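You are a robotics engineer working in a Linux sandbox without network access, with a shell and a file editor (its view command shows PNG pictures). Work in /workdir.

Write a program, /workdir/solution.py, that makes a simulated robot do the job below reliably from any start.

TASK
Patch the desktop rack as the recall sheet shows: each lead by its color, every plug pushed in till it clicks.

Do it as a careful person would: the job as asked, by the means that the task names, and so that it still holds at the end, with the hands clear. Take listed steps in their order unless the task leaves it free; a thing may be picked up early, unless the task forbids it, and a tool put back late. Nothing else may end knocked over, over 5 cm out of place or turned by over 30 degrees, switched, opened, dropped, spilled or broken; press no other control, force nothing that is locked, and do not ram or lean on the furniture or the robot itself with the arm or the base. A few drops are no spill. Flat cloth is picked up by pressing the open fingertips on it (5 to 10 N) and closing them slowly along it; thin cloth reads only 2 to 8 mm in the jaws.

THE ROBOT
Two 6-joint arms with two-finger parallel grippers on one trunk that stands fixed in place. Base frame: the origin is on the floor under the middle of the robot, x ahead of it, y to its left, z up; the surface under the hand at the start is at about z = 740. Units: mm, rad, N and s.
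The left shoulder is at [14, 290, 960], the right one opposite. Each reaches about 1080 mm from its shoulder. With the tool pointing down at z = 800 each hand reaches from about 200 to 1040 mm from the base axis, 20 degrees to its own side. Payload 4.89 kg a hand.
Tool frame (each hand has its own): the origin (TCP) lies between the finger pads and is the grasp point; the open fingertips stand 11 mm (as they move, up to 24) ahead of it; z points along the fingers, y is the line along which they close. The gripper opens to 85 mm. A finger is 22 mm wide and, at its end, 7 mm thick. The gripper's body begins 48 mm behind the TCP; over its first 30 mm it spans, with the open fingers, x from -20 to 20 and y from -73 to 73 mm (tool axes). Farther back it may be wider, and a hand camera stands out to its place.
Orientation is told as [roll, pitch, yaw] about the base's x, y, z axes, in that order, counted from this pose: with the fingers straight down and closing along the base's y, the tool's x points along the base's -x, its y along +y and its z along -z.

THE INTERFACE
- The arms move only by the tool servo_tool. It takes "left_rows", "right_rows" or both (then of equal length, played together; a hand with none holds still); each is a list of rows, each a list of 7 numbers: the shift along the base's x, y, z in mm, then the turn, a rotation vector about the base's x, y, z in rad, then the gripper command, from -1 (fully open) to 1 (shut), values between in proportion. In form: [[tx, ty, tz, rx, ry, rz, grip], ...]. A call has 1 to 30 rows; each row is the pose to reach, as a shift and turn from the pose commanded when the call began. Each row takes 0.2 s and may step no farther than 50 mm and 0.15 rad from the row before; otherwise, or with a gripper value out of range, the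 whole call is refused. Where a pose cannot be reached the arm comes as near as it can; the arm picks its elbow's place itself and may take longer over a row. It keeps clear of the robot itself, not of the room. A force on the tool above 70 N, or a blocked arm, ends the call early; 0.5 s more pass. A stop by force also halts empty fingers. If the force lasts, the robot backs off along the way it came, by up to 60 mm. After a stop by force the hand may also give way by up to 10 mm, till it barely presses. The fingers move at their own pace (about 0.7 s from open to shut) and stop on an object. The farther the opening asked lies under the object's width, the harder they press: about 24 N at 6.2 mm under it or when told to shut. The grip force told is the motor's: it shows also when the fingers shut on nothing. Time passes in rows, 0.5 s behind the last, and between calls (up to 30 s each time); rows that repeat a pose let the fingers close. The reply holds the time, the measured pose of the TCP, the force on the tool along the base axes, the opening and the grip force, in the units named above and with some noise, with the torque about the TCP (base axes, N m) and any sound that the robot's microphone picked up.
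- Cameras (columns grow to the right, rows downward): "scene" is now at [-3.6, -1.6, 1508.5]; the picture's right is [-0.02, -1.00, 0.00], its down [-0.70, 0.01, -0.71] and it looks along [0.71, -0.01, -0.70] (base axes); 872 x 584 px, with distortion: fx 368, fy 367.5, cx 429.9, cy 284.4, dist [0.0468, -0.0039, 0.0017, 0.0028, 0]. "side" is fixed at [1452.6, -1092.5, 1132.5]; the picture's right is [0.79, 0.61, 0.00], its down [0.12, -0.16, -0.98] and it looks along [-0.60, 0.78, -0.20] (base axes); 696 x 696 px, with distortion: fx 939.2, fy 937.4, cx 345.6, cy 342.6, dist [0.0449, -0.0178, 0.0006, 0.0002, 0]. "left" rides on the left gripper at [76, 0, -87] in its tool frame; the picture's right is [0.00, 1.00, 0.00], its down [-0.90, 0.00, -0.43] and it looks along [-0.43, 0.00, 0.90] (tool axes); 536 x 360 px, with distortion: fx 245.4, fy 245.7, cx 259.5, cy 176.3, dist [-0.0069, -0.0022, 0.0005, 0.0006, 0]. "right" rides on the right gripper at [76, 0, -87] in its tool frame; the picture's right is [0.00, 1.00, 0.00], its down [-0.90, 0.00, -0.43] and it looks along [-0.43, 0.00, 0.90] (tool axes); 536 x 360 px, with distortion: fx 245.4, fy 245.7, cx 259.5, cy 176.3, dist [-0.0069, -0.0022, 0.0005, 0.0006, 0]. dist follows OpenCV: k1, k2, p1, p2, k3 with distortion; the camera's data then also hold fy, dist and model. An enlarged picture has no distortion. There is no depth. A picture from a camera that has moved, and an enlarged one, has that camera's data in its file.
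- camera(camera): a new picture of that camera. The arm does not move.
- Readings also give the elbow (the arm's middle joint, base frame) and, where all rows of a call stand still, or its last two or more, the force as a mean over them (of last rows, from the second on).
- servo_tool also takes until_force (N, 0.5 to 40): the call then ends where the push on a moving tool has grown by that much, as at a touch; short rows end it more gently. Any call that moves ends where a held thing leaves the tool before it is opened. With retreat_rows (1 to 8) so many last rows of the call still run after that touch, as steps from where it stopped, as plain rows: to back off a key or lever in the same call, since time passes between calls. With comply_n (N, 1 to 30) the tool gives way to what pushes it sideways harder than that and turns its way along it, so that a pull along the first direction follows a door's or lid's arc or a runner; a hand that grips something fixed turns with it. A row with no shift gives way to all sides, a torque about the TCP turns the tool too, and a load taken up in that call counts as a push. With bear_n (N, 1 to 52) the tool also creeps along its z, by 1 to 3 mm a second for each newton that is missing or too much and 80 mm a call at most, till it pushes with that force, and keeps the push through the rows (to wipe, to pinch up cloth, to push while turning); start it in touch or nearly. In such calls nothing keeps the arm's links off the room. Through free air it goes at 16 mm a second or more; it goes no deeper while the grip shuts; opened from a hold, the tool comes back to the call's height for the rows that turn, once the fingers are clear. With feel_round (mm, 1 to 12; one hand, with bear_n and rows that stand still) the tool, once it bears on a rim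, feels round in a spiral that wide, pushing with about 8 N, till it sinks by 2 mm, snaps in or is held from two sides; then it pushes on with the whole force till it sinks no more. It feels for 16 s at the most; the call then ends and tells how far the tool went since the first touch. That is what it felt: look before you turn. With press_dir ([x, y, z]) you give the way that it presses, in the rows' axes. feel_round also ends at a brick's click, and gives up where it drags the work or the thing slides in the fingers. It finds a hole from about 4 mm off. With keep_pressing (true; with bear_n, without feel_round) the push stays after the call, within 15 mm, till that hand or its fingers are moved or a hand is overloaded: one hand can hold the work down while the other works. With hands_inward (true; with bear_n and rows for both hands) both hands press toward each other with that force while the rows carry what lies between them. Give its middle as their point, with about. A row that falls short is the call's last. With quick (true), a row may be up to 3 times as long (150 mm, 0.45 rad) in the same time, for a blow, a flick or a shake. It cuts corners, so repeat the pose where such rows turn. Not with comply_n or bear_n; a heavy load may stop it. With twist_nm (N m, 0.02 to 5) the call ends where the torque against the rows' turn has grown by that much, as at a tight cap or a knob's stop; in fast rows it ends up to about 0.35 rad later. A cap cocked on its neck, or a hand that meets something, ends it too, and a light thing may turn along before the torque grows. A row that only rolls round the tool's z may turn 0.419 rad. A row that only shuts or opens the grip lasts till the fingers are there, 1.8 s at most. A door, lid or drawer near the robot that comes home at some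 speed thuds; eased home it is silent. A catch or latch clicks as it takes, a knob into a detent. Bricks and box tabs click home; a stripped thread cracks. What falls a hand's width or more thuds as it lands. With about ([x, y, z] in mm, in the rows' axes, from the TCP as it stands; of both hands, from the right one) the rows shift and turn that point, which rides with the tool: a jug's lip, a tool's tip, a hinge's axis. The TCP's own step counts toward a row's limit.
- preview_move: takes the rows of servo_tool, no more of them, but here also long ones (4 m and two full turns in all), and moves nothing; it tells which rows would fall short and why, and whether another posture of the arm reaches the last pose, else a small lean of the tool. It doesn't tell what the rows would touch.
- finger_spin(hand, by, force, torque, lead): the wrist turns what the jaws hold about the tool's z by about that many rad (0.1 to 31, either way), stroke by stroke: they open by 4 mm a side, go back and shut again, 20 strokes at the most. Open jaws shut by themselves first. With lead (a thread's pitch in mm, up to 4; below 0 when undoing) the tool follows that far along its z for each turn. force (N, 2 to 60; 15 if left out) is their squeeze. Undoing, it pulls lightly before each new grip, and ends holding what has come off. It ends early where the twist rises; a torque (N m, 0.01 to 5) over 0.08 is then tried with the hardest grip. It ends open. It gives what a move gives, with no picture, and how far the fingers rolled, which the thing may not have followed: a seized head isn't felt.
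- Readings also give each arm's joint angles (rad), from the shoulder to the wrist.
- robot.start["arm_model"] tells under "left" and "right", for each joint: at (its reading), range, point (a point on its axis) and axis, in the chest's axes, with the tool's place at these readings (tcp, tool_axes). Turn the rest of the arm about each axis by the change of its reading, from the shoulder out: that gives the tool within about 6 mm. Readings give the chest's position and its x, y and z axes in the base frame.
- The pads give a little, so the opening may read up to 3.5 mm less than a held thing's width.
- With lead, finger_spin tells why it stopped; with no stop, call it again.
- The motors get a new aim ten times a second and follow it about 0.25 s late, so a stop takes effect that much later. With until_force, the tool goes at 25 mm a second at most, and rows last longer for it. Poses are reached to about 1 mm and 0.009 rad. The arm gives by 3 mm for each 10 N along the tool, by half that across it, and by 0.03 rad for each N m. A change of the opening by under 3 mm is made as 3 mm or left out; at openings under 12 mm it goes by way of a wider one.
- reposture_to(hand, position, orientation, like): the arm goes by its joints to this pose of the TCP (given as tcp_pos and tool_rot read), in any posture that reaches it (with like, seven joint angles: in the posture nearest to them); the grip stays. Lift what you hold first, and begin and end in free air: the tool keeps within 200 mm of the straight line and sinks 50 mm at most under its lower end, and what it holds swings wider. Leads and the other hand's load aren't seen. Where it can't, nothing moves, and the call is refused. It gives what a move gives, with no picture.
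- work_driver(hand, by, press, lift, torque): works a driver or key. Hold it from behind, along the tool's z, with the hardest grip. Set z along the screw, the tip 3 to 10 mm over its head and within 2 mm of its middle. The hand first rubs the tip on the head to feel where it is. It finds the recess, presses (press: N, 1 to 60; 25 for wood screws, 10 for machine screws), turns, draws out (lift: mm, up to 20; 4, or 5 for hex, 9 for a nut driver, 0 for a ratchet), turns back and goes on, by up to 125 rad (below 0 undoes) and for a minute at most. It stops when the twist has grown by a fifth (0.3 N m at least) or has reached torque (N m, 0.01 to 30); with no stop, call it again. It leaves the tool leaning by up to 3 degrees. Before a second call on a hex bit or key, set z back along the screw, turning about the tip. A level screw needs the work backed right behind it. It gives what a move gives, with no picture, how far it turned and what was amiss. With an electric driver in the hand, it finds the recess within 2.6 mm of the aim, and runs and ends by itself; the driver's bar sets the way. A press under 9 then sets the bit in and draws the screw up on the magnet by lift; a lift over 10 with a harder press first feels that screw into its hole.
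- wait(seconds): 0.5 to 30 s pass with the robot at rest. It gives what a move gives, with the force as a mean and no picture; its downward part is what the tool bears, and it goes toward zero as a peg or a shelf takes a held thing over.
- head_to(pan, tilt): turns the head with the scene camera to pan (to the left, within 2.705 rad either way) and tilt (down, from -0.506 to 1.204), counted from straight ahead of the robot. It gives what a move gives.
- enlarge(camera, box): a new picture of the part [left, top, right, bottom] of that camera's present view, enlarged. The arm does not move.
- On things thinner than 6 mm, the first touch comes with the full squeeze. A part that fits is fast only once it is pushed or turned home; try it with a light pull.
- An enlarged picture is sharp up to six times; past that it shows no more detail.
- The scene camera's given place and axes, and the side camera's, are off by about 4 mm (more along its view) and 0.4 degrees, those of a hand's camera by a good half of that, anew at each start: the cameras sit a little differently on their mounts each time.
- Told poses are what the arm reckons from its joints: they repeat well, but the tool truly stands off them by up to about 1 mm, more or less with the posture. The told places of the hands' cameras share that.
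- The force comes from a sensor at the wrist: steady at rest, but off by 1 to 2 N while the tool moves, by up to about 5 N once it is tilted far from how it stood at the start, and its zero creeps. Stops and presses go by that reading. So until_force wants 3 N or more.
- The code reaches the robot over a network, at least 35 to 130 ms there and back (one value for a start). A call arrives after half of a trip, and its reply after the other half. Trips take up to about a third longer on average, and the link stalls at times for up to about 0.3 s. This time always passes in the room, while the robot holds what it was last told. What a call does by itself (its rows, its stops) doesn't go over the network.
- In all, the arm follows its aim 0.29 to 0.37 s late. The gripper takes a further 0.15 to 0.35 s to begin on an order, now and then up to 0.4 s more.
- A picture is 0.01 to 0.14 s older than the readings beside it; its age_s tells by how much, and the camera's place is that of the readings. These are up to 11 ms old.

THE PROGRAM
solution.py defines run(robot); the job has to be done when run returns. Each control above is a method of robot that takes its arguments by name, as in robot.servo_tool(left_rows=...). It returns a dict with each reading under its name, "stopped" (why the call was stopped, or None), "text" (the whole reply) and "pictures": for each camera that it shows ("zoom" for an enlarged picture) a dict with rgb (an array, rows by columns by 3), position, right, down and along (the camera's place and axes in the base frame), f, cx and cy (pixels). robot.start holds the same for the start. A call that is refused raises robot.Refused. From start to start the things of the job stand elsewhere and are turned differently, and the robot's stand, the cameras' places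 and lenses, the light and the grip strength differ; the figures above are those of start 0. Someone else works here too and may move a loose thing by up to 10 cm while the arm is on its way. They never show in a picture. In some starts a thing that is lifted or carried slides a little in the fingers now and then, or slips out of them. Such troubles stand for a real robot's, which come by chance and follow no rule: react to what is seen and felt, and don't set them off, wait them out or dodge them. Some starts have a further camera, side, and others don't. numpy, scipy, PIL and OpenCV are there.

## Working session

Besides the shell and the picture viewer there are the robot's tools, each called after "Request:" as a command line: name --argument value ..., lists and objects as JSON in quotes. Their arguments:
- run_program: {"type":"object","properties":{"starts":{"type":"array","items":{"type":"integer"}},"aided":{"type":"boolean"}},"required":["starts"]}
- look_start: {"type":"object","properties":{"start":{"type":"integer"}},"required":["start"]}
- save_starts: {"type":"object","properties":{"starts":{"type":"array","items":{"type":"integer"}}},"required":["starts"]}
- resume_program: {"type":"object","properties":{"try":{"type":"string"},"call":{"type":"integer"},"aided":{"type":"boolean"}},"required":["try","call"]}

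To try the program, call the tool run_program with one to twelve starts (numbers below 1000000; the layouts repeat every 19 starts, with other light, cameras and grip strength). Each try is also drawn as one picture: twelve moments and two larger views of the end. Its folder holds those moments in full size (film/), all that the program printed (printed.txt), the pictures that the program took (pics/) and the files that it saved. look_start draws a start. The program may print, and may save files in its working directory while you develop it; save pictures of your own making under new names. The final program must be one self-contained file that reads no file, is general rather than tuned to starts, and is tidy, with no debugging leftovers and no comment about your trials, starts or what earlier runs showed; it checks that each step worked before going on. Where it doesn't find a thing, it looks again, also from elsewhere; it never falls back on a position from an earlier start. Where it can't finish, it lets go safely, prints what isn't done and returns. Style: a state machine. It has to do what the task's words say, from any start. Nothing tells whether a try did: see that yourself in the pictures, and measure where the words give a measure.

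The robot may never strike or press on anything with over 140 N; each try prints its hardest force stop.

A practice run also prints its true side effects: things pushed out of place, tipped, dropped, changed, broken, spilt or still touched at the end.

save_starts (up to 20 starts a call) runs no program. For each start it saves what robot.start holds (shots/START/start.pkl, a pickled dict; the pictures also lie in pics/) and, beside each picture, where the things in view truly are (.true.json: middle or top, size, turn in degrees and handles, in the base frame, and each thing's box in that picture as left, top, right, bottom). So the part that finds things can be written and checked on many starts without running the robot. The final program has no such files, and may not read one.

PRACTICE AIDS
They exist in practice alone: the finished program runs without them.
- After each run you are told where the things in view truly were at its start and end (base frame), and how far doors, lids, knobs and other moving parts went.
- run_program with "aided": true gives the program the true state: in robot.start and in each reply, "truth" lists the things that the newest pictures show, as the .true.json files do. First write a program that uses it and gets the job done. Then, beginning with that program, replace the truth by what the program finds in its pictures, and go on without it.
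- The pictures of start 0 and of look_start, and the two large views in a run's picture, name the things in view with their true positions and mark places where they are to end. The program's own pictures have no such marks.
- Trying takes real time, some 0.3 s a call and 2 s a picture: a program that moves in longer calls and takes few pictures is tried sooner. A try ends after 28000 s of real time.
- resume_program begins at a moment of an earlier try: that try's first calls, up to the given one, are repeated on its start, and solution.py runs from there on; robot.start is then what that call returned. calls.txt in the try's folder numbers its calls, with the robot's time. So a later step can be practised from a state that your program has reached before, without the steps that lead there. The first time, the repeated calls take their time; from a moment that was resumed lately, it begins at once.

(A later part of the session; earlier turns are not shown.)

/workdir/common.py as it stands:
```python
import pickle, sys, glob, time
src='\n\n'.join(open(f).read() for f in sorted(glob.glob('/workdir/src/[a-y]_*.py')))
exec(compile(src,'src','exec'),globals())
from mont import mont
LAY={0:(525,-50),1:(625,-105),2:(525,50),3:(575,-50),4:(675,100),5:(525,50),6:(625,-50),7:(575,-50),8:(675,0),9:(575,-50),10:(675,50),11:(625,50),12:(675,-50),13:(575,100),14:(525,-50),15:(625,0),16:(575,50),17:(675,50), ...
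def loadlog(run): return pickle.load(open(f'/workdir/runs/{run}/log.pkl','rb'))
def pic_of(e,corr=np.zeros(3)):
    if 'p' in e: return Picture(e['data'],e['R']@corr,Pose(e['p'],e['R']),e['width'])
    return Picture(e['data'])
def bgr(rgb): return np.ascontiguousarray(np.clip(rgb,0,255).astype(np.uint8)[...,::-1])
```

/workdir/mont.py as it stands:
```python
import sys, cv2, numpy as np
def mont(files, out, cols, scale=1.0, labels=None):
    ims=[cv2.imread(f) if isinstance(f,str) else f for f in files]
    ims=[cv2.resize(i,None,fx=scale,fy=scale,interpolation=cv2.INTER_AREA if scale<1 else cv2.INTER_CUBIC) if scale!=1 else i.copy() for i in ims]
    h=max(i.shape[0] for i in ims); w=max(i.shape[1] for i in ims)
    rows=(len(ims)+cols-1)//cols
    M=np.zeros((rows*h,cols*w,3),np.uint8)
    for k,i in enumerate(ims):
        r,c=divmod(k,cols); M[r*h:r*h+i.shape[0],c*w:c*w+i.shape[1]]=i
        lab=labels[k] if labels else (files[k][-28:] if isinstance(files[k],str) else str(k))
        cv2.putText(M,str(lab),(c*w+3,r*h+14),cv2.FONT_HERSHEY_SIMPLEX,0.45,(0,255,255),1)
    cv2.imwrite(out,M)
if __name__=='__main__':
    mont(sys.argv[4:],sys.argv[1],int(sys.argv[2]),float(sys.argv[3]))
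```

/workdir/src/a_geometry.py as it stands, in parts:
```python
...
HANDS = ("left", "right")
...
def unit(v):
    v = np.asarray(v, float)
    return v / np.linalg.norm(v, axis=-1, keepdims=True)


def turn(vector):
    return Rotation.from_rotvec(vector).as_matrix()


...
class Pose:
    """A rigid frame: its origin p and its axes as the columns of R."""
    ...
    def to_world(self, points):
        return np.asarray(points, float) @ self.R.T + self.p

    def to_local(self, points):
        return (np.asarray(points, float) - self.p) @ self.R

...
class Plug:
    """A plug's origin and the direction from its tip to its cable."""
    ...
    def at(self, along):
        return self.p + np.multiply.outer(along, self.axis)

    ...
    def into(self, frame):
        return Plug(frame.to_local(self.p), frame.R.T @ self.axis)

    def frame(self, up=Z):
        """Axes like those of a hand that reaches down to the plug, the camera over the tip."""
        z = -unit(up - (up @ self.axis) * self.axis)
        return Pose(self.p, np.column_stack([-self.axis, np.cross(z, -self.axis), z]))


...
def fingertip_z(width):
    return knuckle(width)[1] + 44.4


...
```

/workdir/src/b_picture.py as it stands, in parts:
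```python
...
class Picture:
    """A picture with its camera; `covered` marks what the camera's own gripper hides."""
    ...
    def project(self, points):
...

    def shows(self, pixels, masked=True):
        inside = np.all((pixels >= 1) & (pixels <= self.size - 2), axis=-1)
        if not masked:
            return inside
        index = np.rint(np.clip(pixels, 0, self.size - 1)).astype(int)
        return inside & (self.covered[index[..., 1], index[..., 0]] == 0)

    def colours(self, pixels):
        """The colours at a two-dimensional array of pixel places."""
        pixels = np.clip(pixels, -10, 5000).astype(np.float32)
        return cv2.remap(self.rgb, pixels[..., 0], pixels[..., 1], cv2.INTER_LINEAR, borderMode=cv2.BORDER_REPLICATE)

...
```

View /workdir/view/m.png

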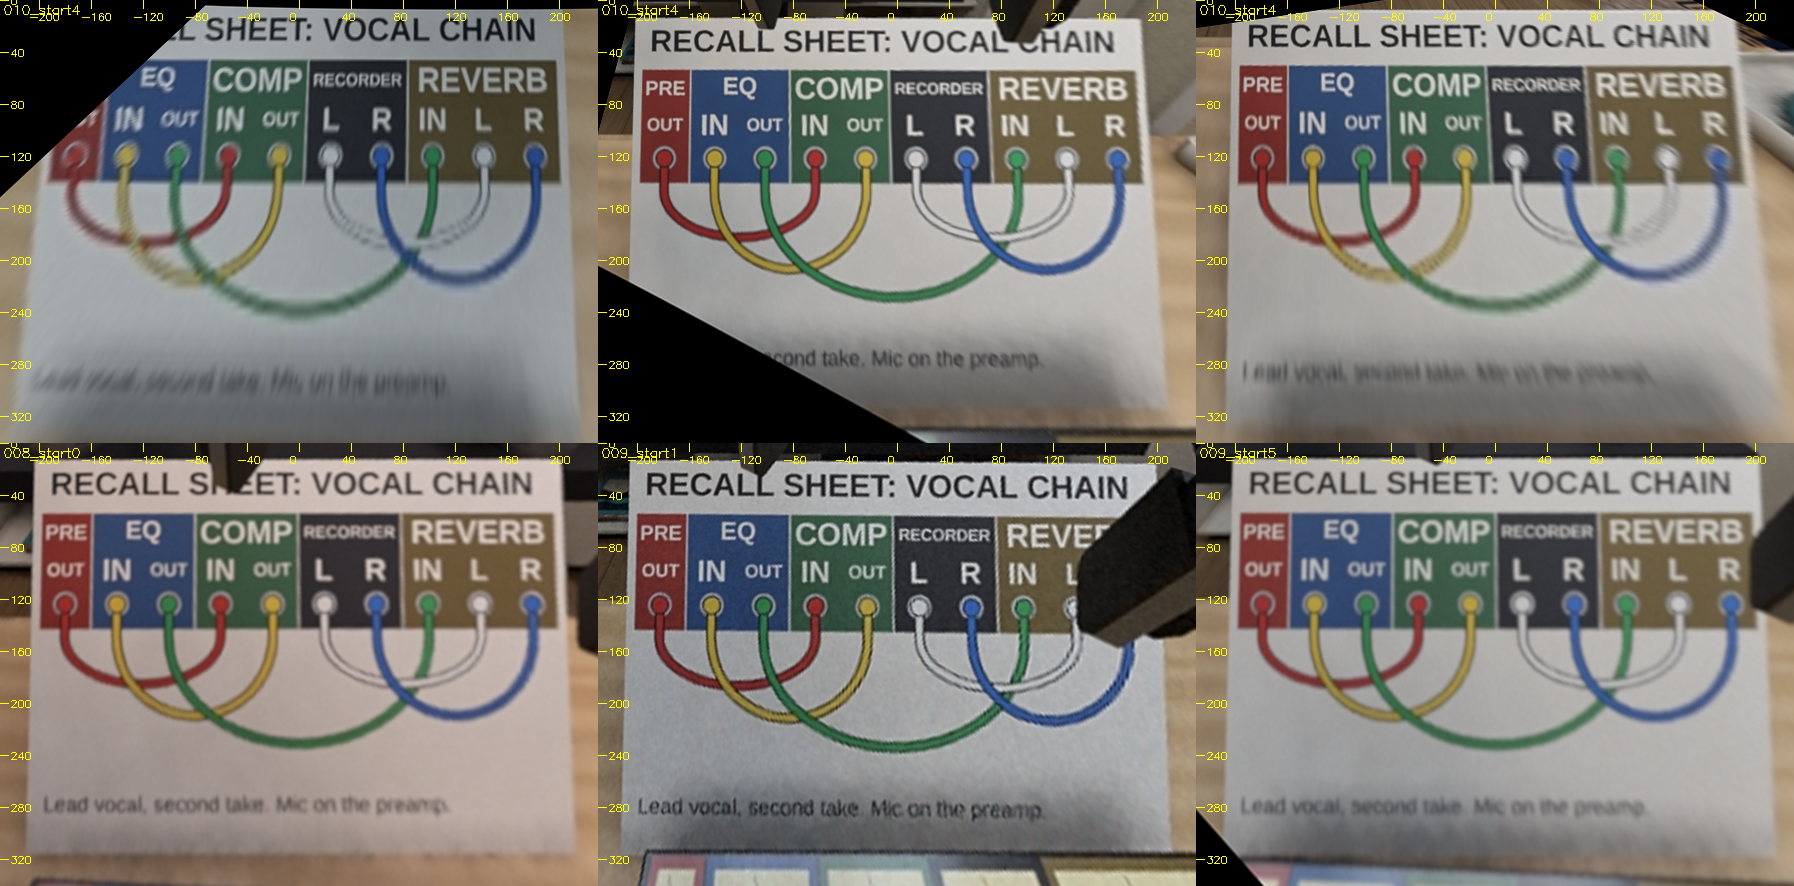

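```bash
cd /workdir && cat > t_v.py <<'EOF'
from common import *
ims=[];labs=[]
for run in ('008_start0','009_start1','009_start5'):
    L=loadlog(run)
    for tag in ('finger','hover','held'):
        es=[e for e in L if e['tag']==tag and (tag!='finger' or e['width']<30)]
        e=es[0 if run!='009_start1' else 1]
        im=bgr(255*(e['data']['rgb']/255.)**0.7); ims.append(im); labs.append(f"{run} {tag} f={e['data']['f']:.0f}")
mont(ims,'view/m.png',3,1.15,labs)
EOF
python3 t_v.py
```

```text
(no output)
```

View /workdir/view/m.png

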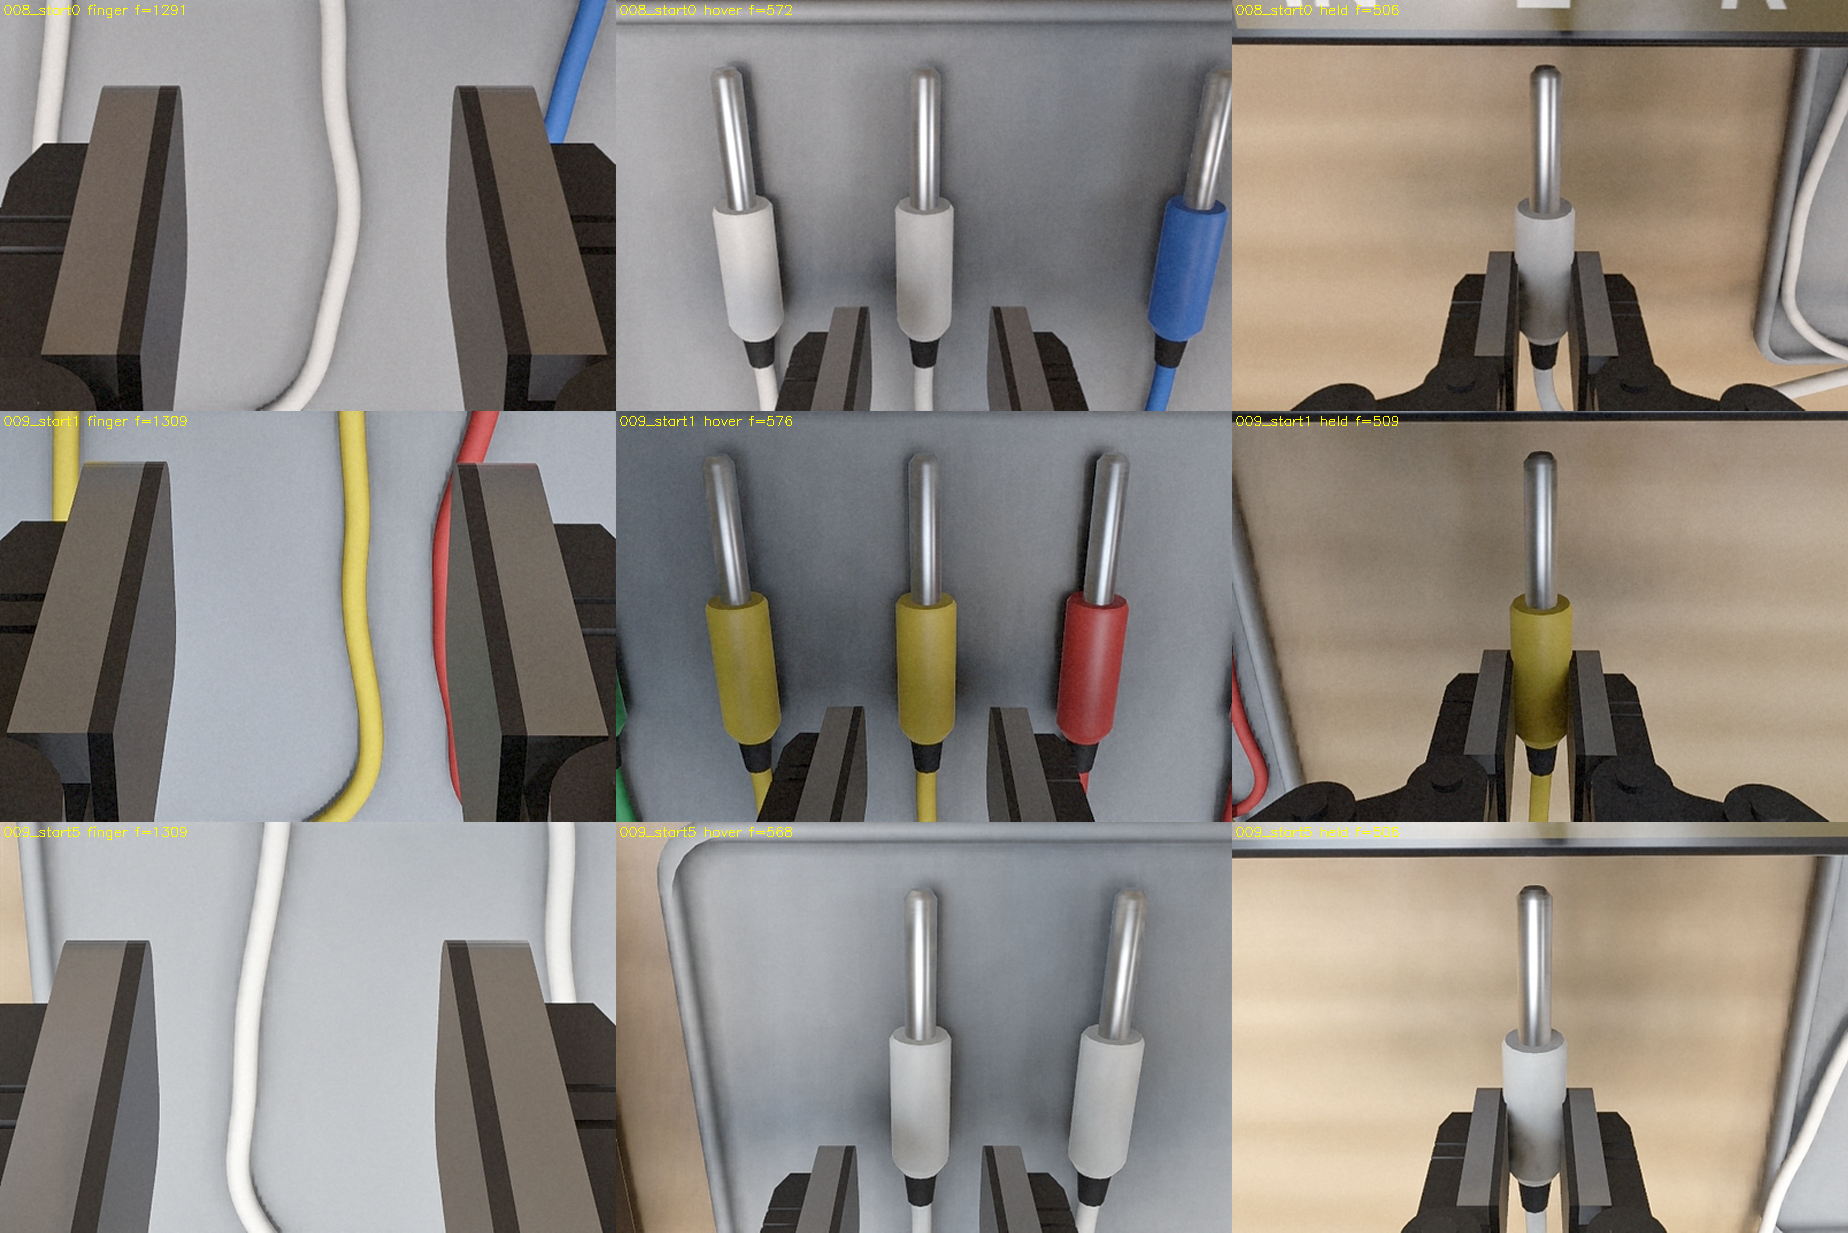

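```bash
cd /workdir && cat > src/c_fit.py <<'EOF'
# ---------------------------------------------------------------- fitting a shape to the edges in a picture

ANY_CHANGE = np.zeros(3)
BRIGHTER = np.ones(3)


@dataclass
class Outline:
    """Points on a shape's edges. Seen from the camera, the colour changes by `changes` from the
    left of each tangent to its right."""
    points: np.ndarray
    tangents: np.ndarray
    changes: np.ndarray

    @staticmethod
    def line(a, b, count, change):
        a, b = np.asarray(a, float), np.asarray(b, float)
        return Outline(np.linspace(a, b, count), np.tile(unit(b - a), (count, 1)), np.tile(change, (count, 1)))

    @staticmethod
    def joined(parts):
        return Outline(*(np.vstack([getattr(part, name) for part in parts])
                         for name in ("points", "tangents", "changes")))

    def out_of(self, frame):
        return Outline(frame.to_world(self.points), self.tangents @ frame.R.T, self.changes)


def find_edges(picture, outline, reach):
    """For each point: where the edge lies (within `reach` pixels), its normal, whether it is in view, and found."""
    pixels = picture.project(outline.points)
    along = unit(picture.project(outline.points + 0.2 * outline.tangents) - pixels + 1e-9)
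    across = along[:, ::-1] * [-1, 1]
    steps = np.arange(-reach - 2, reach + 2.01, 0.5)
    grid = pixels[:, None] + steps[:, None] * across[:, None]
    profile = np.mean([picture.colours(grid + k * along[:, None]) for k in (-1.5, -0.5, 0.5, 1.5)], axis=0)
    blur = max(0.8, reach / 10)
    slope = ndimage.gaussian_filter1d(np.sqrt(np.maximum(profile, 0)), 2 * blur, axis=1, order=1) * blur
    size = np.linalg.norm(outline.changes, axis=1, keepdims=True)
    strength = np.where(size > 0, np.einsum("nkc,nc->nk", slope, outline.changes) / np.maximum(size, 1e-9),
                        np.linalg.norm(slope, axis=2))
    peaks = (strength == ndimage.maximum_filter1d(strength, 3, axis=1)) & picture.shows(grid)
    score = np.where(peaks & (np.abs(steps) <= reach), strength * np.exp(-0.5 * (steps / reach) ** 2), 0)
    best, rows = np.clip(score.argmax(axis=1), 1, len(steps) - 2), np.arange(len(pixels))
    before, peak, after = (strength[rows, best + k] for k in (-1, 0, 1))
    offset = steps[best] + 0.25 * (before - after) / np.minimum(before - 2 * peak + after, -1e-9)
    seen = picture.shows(pixels)
    return pixels + offset[:, None] * across, across, seen, seen & (score[rows, best] > 0.04)


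def fit_outline(pictures, outline_at, spread, reaches):
    """Fit the numbers that `outline_at` takes, each expected within its `spread` round 0.

    The edges are sought within each of `reaches` (mm) in turn. Returns the numbers and the share
    of the outline in view that lies on an edge."""
    values, spread, share = np.zeros(len(spread)), np.asarray(spread, float), 0.0
    for reach in reaches:
        outline = outline_at(values)
        scales = [picture.scale_at(outline.points) for picture in pictures]
        edges = [find_edges(picture, outline, max(2.0, reach * scale)) for picture, scale in zip(pictures, scales)]
        if sum(found.sum() for *_, found in edges) < 3 * len(spread):
            return values, 0.0

        def misses(trial):
            points = outline_at(trial).points
            return np.concatenate([((picture.project(points) - places) * across).sum(axis=1)[found]
                                   for picture, (places, across, _, found) in zip(pictures, edges)])

        tolerance = max(0.6, 0.2 * reach * max(scales))

        def costs(trial):
            miss = misses(trial) / tolerance
            return np.concatenate([np.sign(miss) * np.sqrt(np.log1p(miss ** 2)), trial / spread])

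        values = least_squares(costs, values, x_scale=spread, max_nfev=25).x
        share = (np.abs(misses(values)) < 2 * tolerance).sum() / sum(seen.sum() for _, _, seen, _ in edges)
    return values, share
EOF
python3 - <<'EOF'
import re
p='/workdir/src/b_picture.py'; s=open(p).read()
s=s.replace('''    def shows(self, pixels, masked=True):''','''    def scale_at(self, points):
        """Pixels to a millimetre at these points."""
        return self.focal[0] / max(np.median(self.camera.to_local(points)[..., 2]), 1.0)

    def shows(self, pixels, masked=True):''')
open(p,'w').write(s)
EOF
cat >> common.py <<'EOF'
def draw(picture,outline,scale=2,reach=None,gamma=0.7):
    im=cv2.resize(bgr(255*(np.clip(picture.rgb,0,255)/255)**gamma),None,fx=scale,fy=scale,interpolation=cv2.INTER_CUBIC)
    px=picture.project(outline.points)
    for u,s in zip(px,picture.shows(px)):
        if np.all(np.abs(u)<3000): cv2.circle(im,tuple(int(round(v*16)) for v in (u+0.5)*scale-0.5),16,(255,0,255) if s else (255,128,0),-1,cv2.LINE_AA,4)
    return im
RUNS=['008_start0','009_start1','009_start5','009_start7','009_start22']
EOF
cat > t_finger.py <<'EOF'
from common import *
def finger_outline(width,g):
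    a,b,c,L,x=g
    tip=fingertip_z(width)-c; parts=[]
    for s in (-1,1):
        o,i=s*(width/2+a),s*(width/2+b)
        parts+=[Outline.line([x,o,tip-2],[x,o,tip-L+2],14,ANY_CHANGE),Outline.line([x,i,tip-4],[x,i,tip-L+2],14,BRIGHTER*s*-1*SG),
                Outline.line([x,i+s*0.6,tip],[x,o-s*0.6,tip],8,ANY_CHANGE),Outline.line([x,i+s*.6,tip-L],[x,o-s*.6,tip-L],8,ANY_CHANGE)]
    return Outline.joined(parts)
SG=1
g0=np.array([7.3,1.5,1.5,36,11]); ims=[]
cams=[]
for run in RUNS:
    L=loadlog(run)
    for hand in HANDS:
        es=[e for e in L if e['tag']=='finger' and e['hand']==hand]
        cams.append((run,hand,es))
def local_pic(e):
    p=Picture(e['data']); T=Pose(e['p'],e['R']); p.camera=Pose(T.to_local(p.camera.p),T.R.T@p.camera.R); return p
for run,hand,es in cams:
    e=es[-1]; p=local_pic(e); o=finger_outline(e['width'],g0)
    t=time.time()
    v,share=fit_outline([p],lambda v:Outline(o.points-v,o.tangents,o.changes),[2,2,2],(5,3,1.5,0.6,0.3))
    print(run,hand,e['width'],v.round(2),round(share,2),round(time.time()-t,2))
    ims.append(draw(p,Outline(o.points-v,o.tangents,o.changes),1))
mont(ims[:6],'view/m.png',3)
EOF
python3 t_finger.py
```

```text
008_start0 left 24.4 [ 5.44 -0.66 -6.68] 0.57 0.07
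008_start0 right 23.7 [ 4.94 -1.2  -2.65] 0.49 0.06
009_start1 left 24.0 [ 2.69 -1.74 -3.54] 0.75 0.08
009_start1 right 24.0 [-0.44  0.02 -2.52] 0.55 0.08
009_start5 left 24.0 [3.57 1.35 2.84] 0.68 0.07
009_start5 right 24.0 [ 3.01 -0.39 -1.2 ] 0.5 0.05
009_start7 left 24.1 [ 1.49 -1.99 -3.28] 0.49 0.06
009_start7 right 24.1 [ 1.5  -2.65 -5.11] 0.46 0.07
009_start22 left 24.5 [ 3.21 -2.26 -3.96] 0.55 0.05
009_start22 right 23.6 [ 3.99 -1.49 -3.57] 0.58 0.06
```

View /workdir/view/m.png

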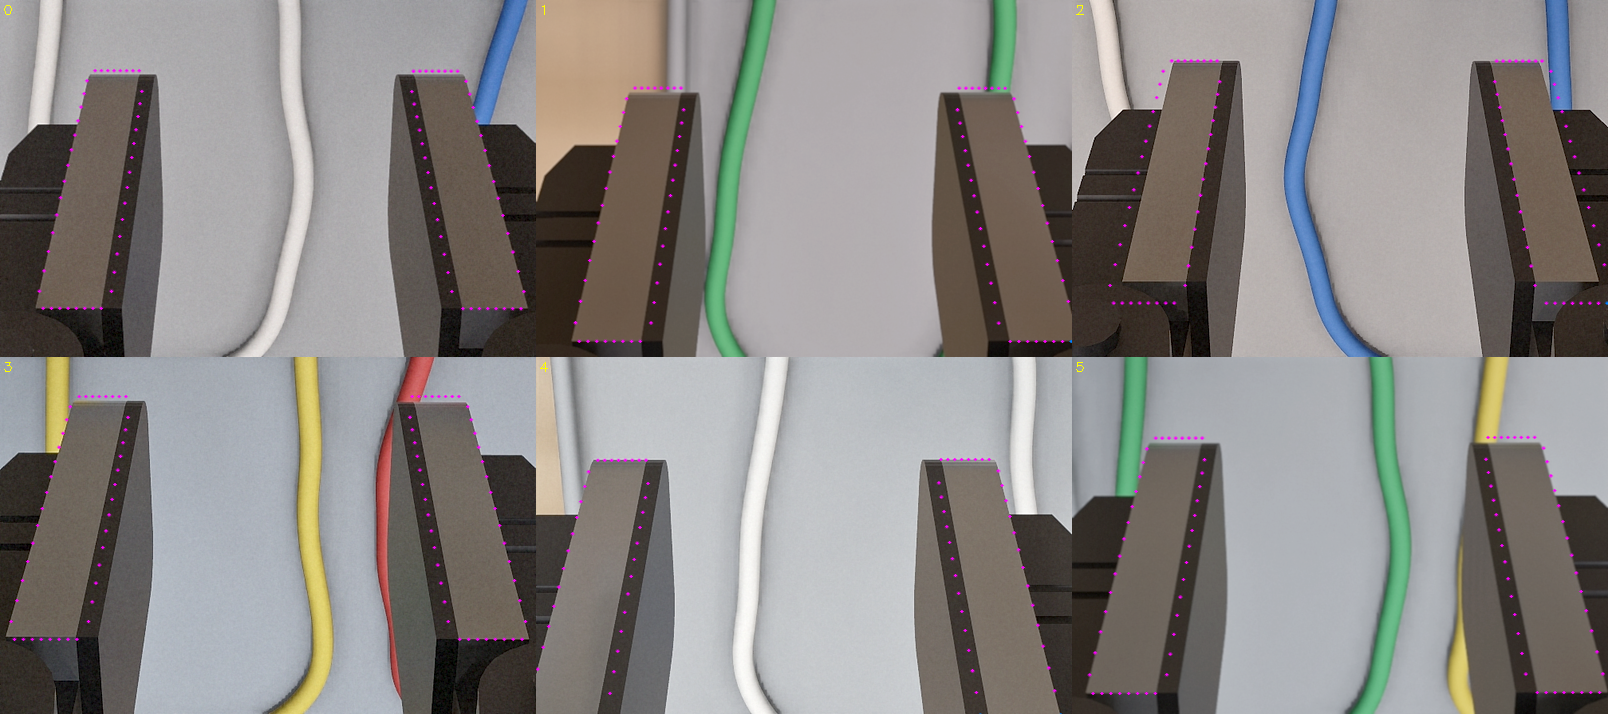

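```bash
cd /workdir && cat > t_finger.py <<'EOF'
from common import *
def finger_outline(width,g,inner=True):
    a,b,c,L=g; x=11
    tip=fingertip_z(width)-c; parts=[]
    for s in (-1,1):
        o,i=s*(width/2+a),s*(width/2+b)
        parts+=[Outline.line([x,o,tip-2],[x,o,tip-10],8,-s*BRIGHTER*SG),Outline.line([x,o,tip-17],[x,o,tip-L+2],8,s*BRIGHTER*SG),Outline.line([x,i,tip-4],[x,i,tip-L+2],14,-BRIGHTER*s*SG),
                Outline.line([x,i+s*0.6,tip],[x,o-s*0.6,tip],8,-s*BRIGHTER*SG),Outline.line([x,i+s*.6,tip-L],[x,o-s*.6,tip-L],8,-s*BRIGHTER*SG)]
    return Outline.joined(parts)
SG=1
g=np.array([7.5,1.9,3.0,34.5]); ims=[]
cams=[]
def local_pic(e):
    p=Picture(e['data']); T=Pose(e['p'],e['R']); p.camera=Pose(T.to_local(p.camera.p),T.R.T@p.camera.R); return p
for run in RUNS:
    L=loadlog(run)
    for hand in HANDS:
        es=[e for e in L if e['tag']=='finger' and e['hand']==hand]
        cams.append((run,hand,es,[local_pic(e) for e in es]))
print(cams[0][3][0].camera.p)
def model(v,e,g,k,cam):
    o=finger_outline(e['width']+v[6+k],g); R=turn(v[3:6]); return Outline((o.points-cam-v[:3])@R+cam,o.tangents,o.changes)
V=np.zeros((10,8))
for n,(run,hand,es,ps) in enumerate(cams):
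    o=finger_outline(es[0]['width'],g)
    V[n,:3],share=fit_outline(ps[:2],lambda v:Outline(o.points-v,o.tangents,o.changes),[2,2,2],(5,3,1.5,0.6,0.3)); print(V[n,:3].round(1),round(share,2))
for reach in (1.5,0.8,0.4,0.3):
    E=[[find_edges(p,model(V[n],e,g,k//2,p.camera.p),reach*13) for k,(e,p) in enumerate(zip(es,ps))] for n,(run,hand,es,ps) in enumerate(cams)]
    def cost(x):
        g=x[:4]; V=x[4:].reshape(10,8); r=[]
        for n,(run,hand,es,ps) in enumerate(cams):
            for k,(e,p) in enumerate(zip(es,ps)):
                pl,ac,seen,found=E[n][k]; m=((p.project(model(V[n],e,g,k//2,p.camera.p).points)-pl)*ac).sum(1)[found]/(reach*3)
                r.append(np.sign(m)*np.sqrt(np.log1p(m*m)))
        return np.concatenate(r+[(V/[1.5,1.5,1.5,.003,.003,.003,.1,.3]).ravel()])
    s=least_squares(cost,np.r_[g,V.ravel()],max_nfev=6); g=s.x[:4]; V=s.x[4:].reshape(10,8); print(g.round(2),s.cost)
np.set_printoptions(suppress=True,linewidth=150)
print(np.c_[V[:,:3],np.degrees(V[:,3:6]),V[:,6:]].round(2)); print(V.mean(0).round(2),V.std(0).round(2))
pickle.dump({(c[0],c[1]):V[n] for n,c in enumerate(cams)},open('view/camerr.pkl','wb'))
for n in (0,3,5):
    for k,(e,p) in enumerate(zip(*cams[n][2:])): ims.append(draw(p,model(V[n],e,g,k//2,p.camera.p),1))
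mont(ims,'view/m.png',3)
EOF
python3 t_finger.py
```

```text
[ 75.83958598  -1.29524882 -86.35461498]
[ 3.3 -0.6 -4.3] 0.66
[ 2.5 -1.2  0.3] 0.6
[ 4.3 -1.4 -7.9] 0.68
[-1.5  0.2 -1. ] 0.62
[2.1 1.1 3.5] 0.66
[ 1.4 -0.3  0.7] 0.58
[ 0.2 -2.  -1.7] 0.66
[ 0.1 -2.7 -3.1] 0.51
[ 1.1 -2.2 -1.1] 0.57
[ 2.4 -1.5 -1.7] 0.59
[ 6.69  1.63  2.41 33.92] 164.98284932784628
[ 6.77  1.72  2.04 34.13] 128.77783417155308
[ 6.92  1.86  1.67 34.28] 164.44299380782246
[ 7.    1.93  1.52 34.33] 184.85781410345132
[[ 3.02 -0.39 -2.68  0.05  0.15  0.1  -0.14 -0.6 ]
 [ 2.03 -1.22  1.26 -0.06  0.38  0.01 -0.08 -0.72]
 [ 3.64 -2.35 -5.91 -0.21  0.16 -0.21 -0.12 -0.33]
 [-2.74  0.39  0.73  0.32  0.39 -0.11 -0.13 -0.4 ]
 [ 1.51  1.49  5.2   0.11  0.21 -0.02 -0.03 -0.39]
 [ 1.02 -0.73  2.14 -0.11  0.21 -0.14 -0.18 -0.42]
 [-0.78 -1.91  0.45  0.03  0.21 -0.   -0.09 -0.54]
 [-0.85 -2.55 -1.22 -0.1   0.21  0.15 -0.03 -0.58]
 [ 0.93 -2.3  -0.16 -0.07  0.17  0.02  0.05 -0.57]
 [ 2.76 -0.97  0.2   0.13 -0.28  0.23 -0.08 -0.31]]
[ 1.05 -1.05  0.    0.    0.    0.   -0.08 -0.49] [1.9  1.24 2.79 0.   0.   0.   0.06 0.13]
```

View /workdir/view/m.png

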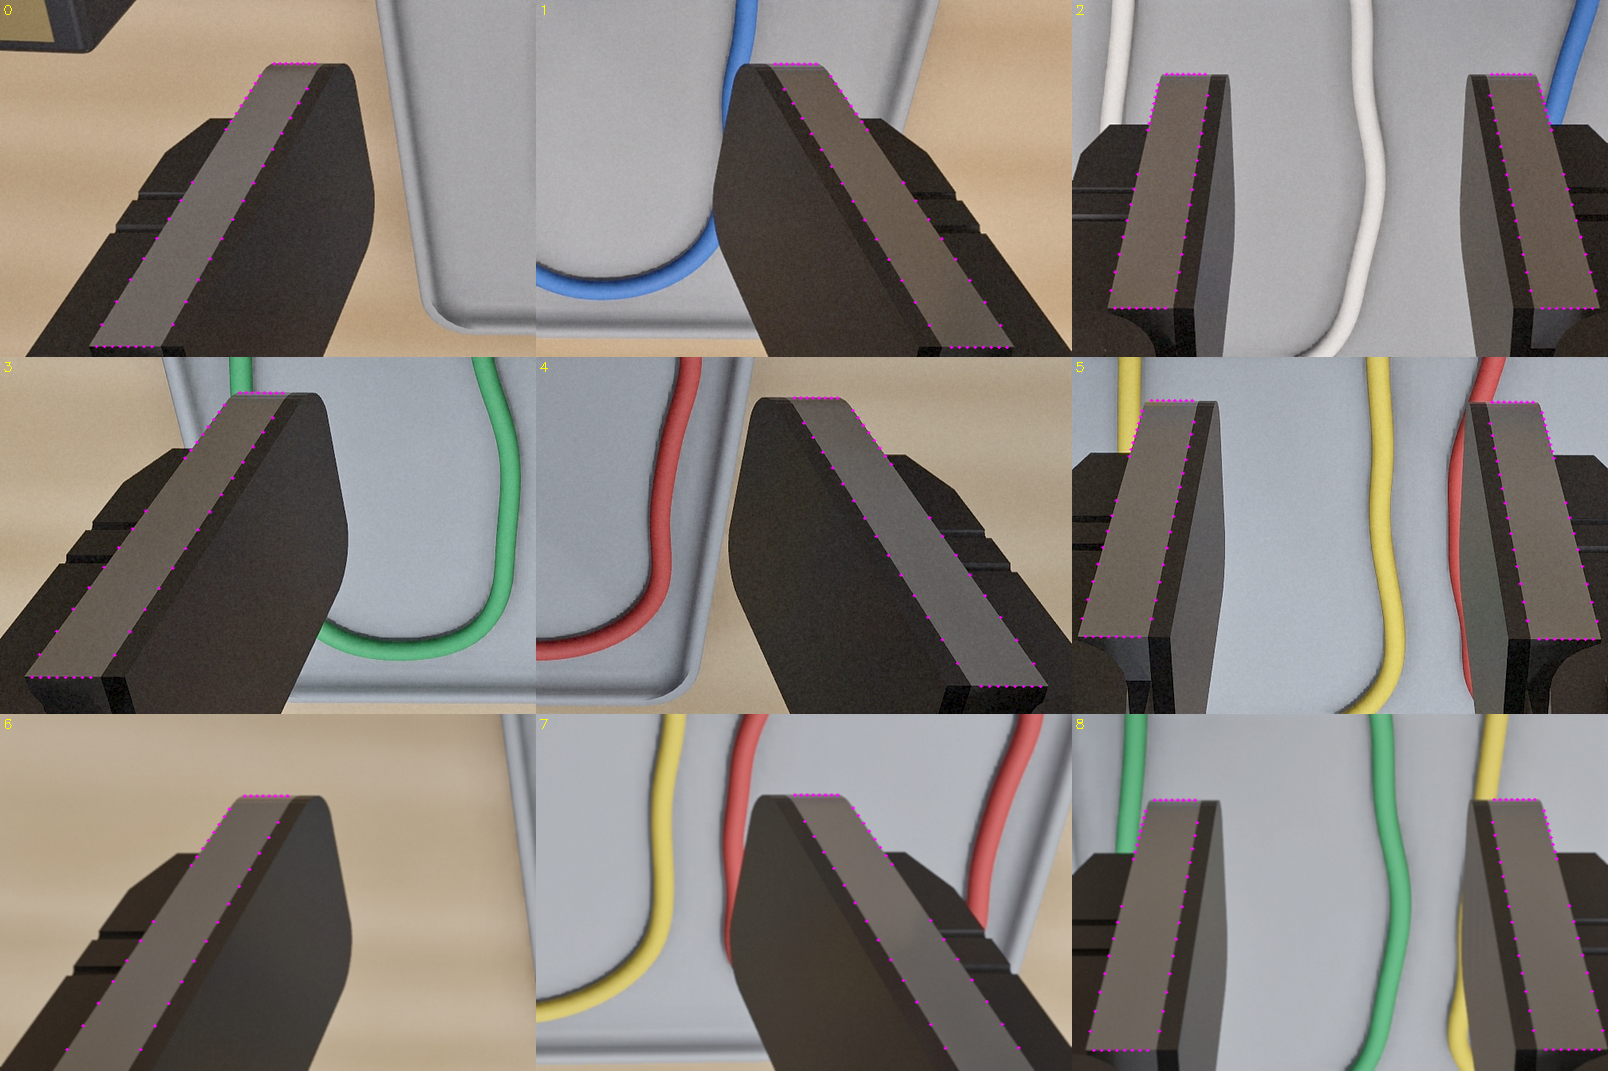

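```bash
cd /workdir && cat > t_plug.py <<'EOF'
from common import *
np.set_printoptions(suppress=True,linewidth=150)
CE=pickle.load(open('view/camerr.pkl','rb'))
COL={'red':np.array([170,45,45.]),'yellow':np.array([185,150,40.]),'green':np.array([40,130,65.]),'blue':np.array([40,80,170.]),'white':np.array([200,200,200.])}
def plug_outline(plug,eye,colour,g):
    pinr,br,tip_s,tip_r,rear_s,rear_r,end_s,end_r=g
    paint=np.sqrt(COL[colour]); tint=paint-paint.mean()
    off=-tint
    f=plug.frame(eye-plug.p); up=-f.R[:,2]; side=np.cross(plug.axis,up)
    height=(eye-plug.p)@up; ahead=(eye-plug.p)@plug.axis
    def flank(a,b,r,n,change):
        t=np.arcsin(r/height)
        return [Outline.line(*(plug.at(np.array([a,b][::k]))+r*(np.sin(t)*up+k*np.cos(t)*side)),n,change) for k in (1,-1)]
    def arc(s,r,angles,change):
        a=np.radians(angles)[:,None]
        return Outline(plug.at(s)+r*(np.cos(a)*up+np.sin(a)*side),(np.sin(a)*up-np.cos(a)*side)*np.sign(np.cos(a)),np.tile(change,(len(a),1)))
    parts=flank(-26,-5,pinr,12,ANY_CHANGE)+flank(2,27,br,16,off)
    parts+=[arc(rear_s,rear_r,np.linspace(-40,40,7),-paint),arc(end_s,end_r,np.linspace(-35,35,5),paint)]
    parts+=[arc(tip_s,tip_r,np.linspace(-50,50,5)+(180 if ahead<tip_s else 0),ANY_CHANGE)]
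    if ahead<0: parts+=[arc(0,pinr,np.linspace(-50,50,5),tint),arc(0,br,np.array([110,120,130,140,-110,-120,-130,-140.]),tint)]
    else: parts+=[arc(0,br,np.linspace(-65,65,13),tint)]
    return Outline.joined(parts)
def moved(plug,v):
    f=plug.frame(); return Plug(f.to_world(v[:3]),unit(plug.axis+f.R@[0,v[3],v[4]]))
g=np.array([3.17,6.5,-30,1.8,32,4.5,42,2.8])
items=[]
for run in RUNS:
    L=loadlog(run); T0=[t for e in L[:3] for t in e['truth']]
    for n,e in enumerate(L):
        if e['tag']=='hover':
            p=pic_of(e,CE[(run,e['hand'])][:3])
            ts=[t for t in e['truth'] if t['name'].endswith('plug')]
            t=min(ts,key=lambda t:abs(t['centre'][1]-e['p'][1])); yaw=np.radians(t['yaw']-90); ax=np.array([np.cos(yaw),np.sin(yaw),0]); plug=Plug(np.array([*t['centre'][:2],751.3])-6*ax,ax)
            col=t['name'].split()[0]; items.append((run,'hover',p,plug,col))
            for e2 in L[n+1:n+5]:
                if e2['tag']=='held':
                    held=plug.into(Pose(L[n+1]['p'],L[n+1]['R'])); items.append((run,'held',pic_of(e2,CE[(run,e['hand'])][:3]),held.out_of(Pose(e2['p'],e2['R'])),col))
V=[]
for run,tag,p,plug,col in items:
    if tag=='held': p.covered[:]=0
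    t=time.time()
    v,share=fit_outline([p],lambda v:plug_outline(moved(plug,v),p.camera.p,col,g),[3,3,1.5,.08,.04],(4,2,1,.5))
    V.append(v); print(run,tag,col,v[:3].round(2),np.degrees(v[3:]).round(2),round(share,2),round(time.time()-t,2))
V=np.array(V)
for reach in (1.2,.6):
    E=[find_edges(p,plug_outline(moved(plug,v),p.camera.p,col,g),reach*4.6) for (run,tag,p,plug,col),v in zip(items,V)]
    def cost(x):
        g=x[:8]; V=x[8:].reshape(-1,5); r=[]
        for (run,tag,p,plug,col),v,(pl,ac,seen,found) in zip(items,V,E):
            m=((p.project(plug_outline(moved(plug,v),p.camera.p,col,g).points)-pl)*ac).sum(1)[found]/0.6
            r.append(np.sign(m)*np.sqrt(np.log1p(m*m))); r.append(v/([2,2,.7,.08,.003] if tag=='hover' else [3,3,1,.08,.02]))
        return np.concatenate(r+[(g-[3.17,6.5,-30,1.8,32,4.5,42,2.8])/[1,1,.2,1,.2,1,.5,1]])
    s=least_squares(cost,np.r_[g,V.ravel()],max_nfev=5); g=s.x[:8]; V=s.x[8:].reshape(-1,5); print(g.round(2),s.cost)
ims=[]
for (run,tag,p,plug,col),v in zip(items,V):
    print(run,tag,col,v[:3].round(2),np.degrees(v[3:]).round(2))
    ims.append(draw(p,plug_outline(moved(plug,v),p.camera.p,col,g),2)[:,420:660])
mont(ims[:16],'view/m.png',8)
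EOF
python3 t_plug.py
```

```text
008_start0 hover white [-0.15 -1.14 -0.52] [1.85 2.83] 0.66 0.44
008_start0 held white [-1.06  0.3   3.36] [-0.03 -3.92] 0.73 0.4
008_start0 hover green [-2.09  0.01  4.18] [ 0.68 -1.7 ] 0.8 0.28
008_start0 held green [-2.25 -0.66  4.08] [ 1.4  -2.16] 0.65 0.45
009_start1 hover blue [-0.98 -0.89  3.87] [-0.28 -1.24] 0.86 0.37
009_start1 held blue [-0.53 -0.08  2.34] [-0.42 -0.49] 0.73 0.47
009_start1 hover yellow [-1.69  0.54  3.55] [ 0.97 -1.6 ] 0.83 0.42
009_start1 held yellow [-1.07  0.3   2.06] [ 0.25 -1.04] 0.66 0.65
009_start5 hover white [-0.28  0.39  0.34] [-0.17  1.67] 0.83 0.52
009_start5 held white [ 0.11  1.47 -0.92] [-4.27  2.53] 0.52 0.62
009_start5 hover green [-0.95 -1.    4.01] [-1.46 -1.03] 0.71 0.52
009_start5 held green [-1.41  0.36  2.86] [-4.18 -3.11] 0.38 0.51
009_start7 hover blue [-2.09 -0.11  4.69] [-0.49 -2.05] 0.83 0.33
009_start7 held blue [-1.29  1.29  1.99] [-3.31 -2.36] 0.45 0.39
009_start7 hover red [-1.1  -0.41  2.82] [ 2.17 -0.39] 0.57 0.43
009_start7 held red [-0.54  0.27  2.24] [ 0.6  -0.42] 0.58 0.43
009_start22 hover blue [-1.92  1.33  3.82] [-0.42 -1.46] 0.83 0.39
009_start22 held blue [-1.13 -0.42  1.85] [-0.16 -0.61] 0.63 0.49
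009_start22 hover green [-0.59 -0.31  4.26] [ 0.75 -1.43] 0.81 0.4
009_start22 held green [0.11 1.82 1.62] [-3.71 -1.23] 0.41 0.42
[  3.     6.22 -29.65   1.64  32.24   4.69  41.54   2.38] 1056.648718350724
[  3.05   6.19 -29.64   1.63  32.27   4.73  41.47   2.52] 669.3493783103476
008_start0 hover white [-0.06 -1.12  0.39] [1.77 0.07]
008_start0 held white [0.2  0.24 0.93] [-0.23 -0.38]
008_start0 hover green [-0.16 -0.01 -0.49] [ 0.58 -0.04]
008_start0 held green [-0.19 -0.82  0.29] [ 1.03 -0.8 ]
009_start1 hover blue [ 0.52 -0.88  0.02] [-0.29 -0.02]
009_start1 held blue [0.37 0.21 0.27] [-0.48 -0.17]
009_start1 hover yellow [-0.36  0.49 -0.28] [ 0.68 -0.08]
009_start1 held yellow [-0.29  0.22  0.13] [ 0.12 -0.82]
009_start5 hover white [ 0.35  0.49 -0.21] [-0.06  0.03]
009_start5 held white [ 0.55  1.54 -1.52] [-3.86  1.99]
009_start5 hover green [ 0.36 -1.37  0.44] [ 0.18 -0.02]
009_start5 held green [-0.38  0.33  1.04] [-3.89 -0.57]
009_start7 hover blue [-0.05 -0.14 -0.34] [-0.37 -0.1 ]
009_start7 held blue [-0.58  1.33  0.91] [-2.73 -0.4 ]
009_start7 hover red [ 0.06 -0.44  0.07] [ 1.87 -0.02]
009_start7 held red [0.23 0.08 0.43] [ 0.28 -0.23]
009_start22 hover blue [-0.14  1.25 -0.51] [-0.37 -0.04]
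009_start22 held blue [-0.29 -0.45  0.08] [-0.35 -0.59]
009_start22 hover green [ 1.15 -0.34  0.05] [ 0.63 -0.03]
009_start22 held green [0.75 1.88 0.9 ] [-3.19  0.19]
```

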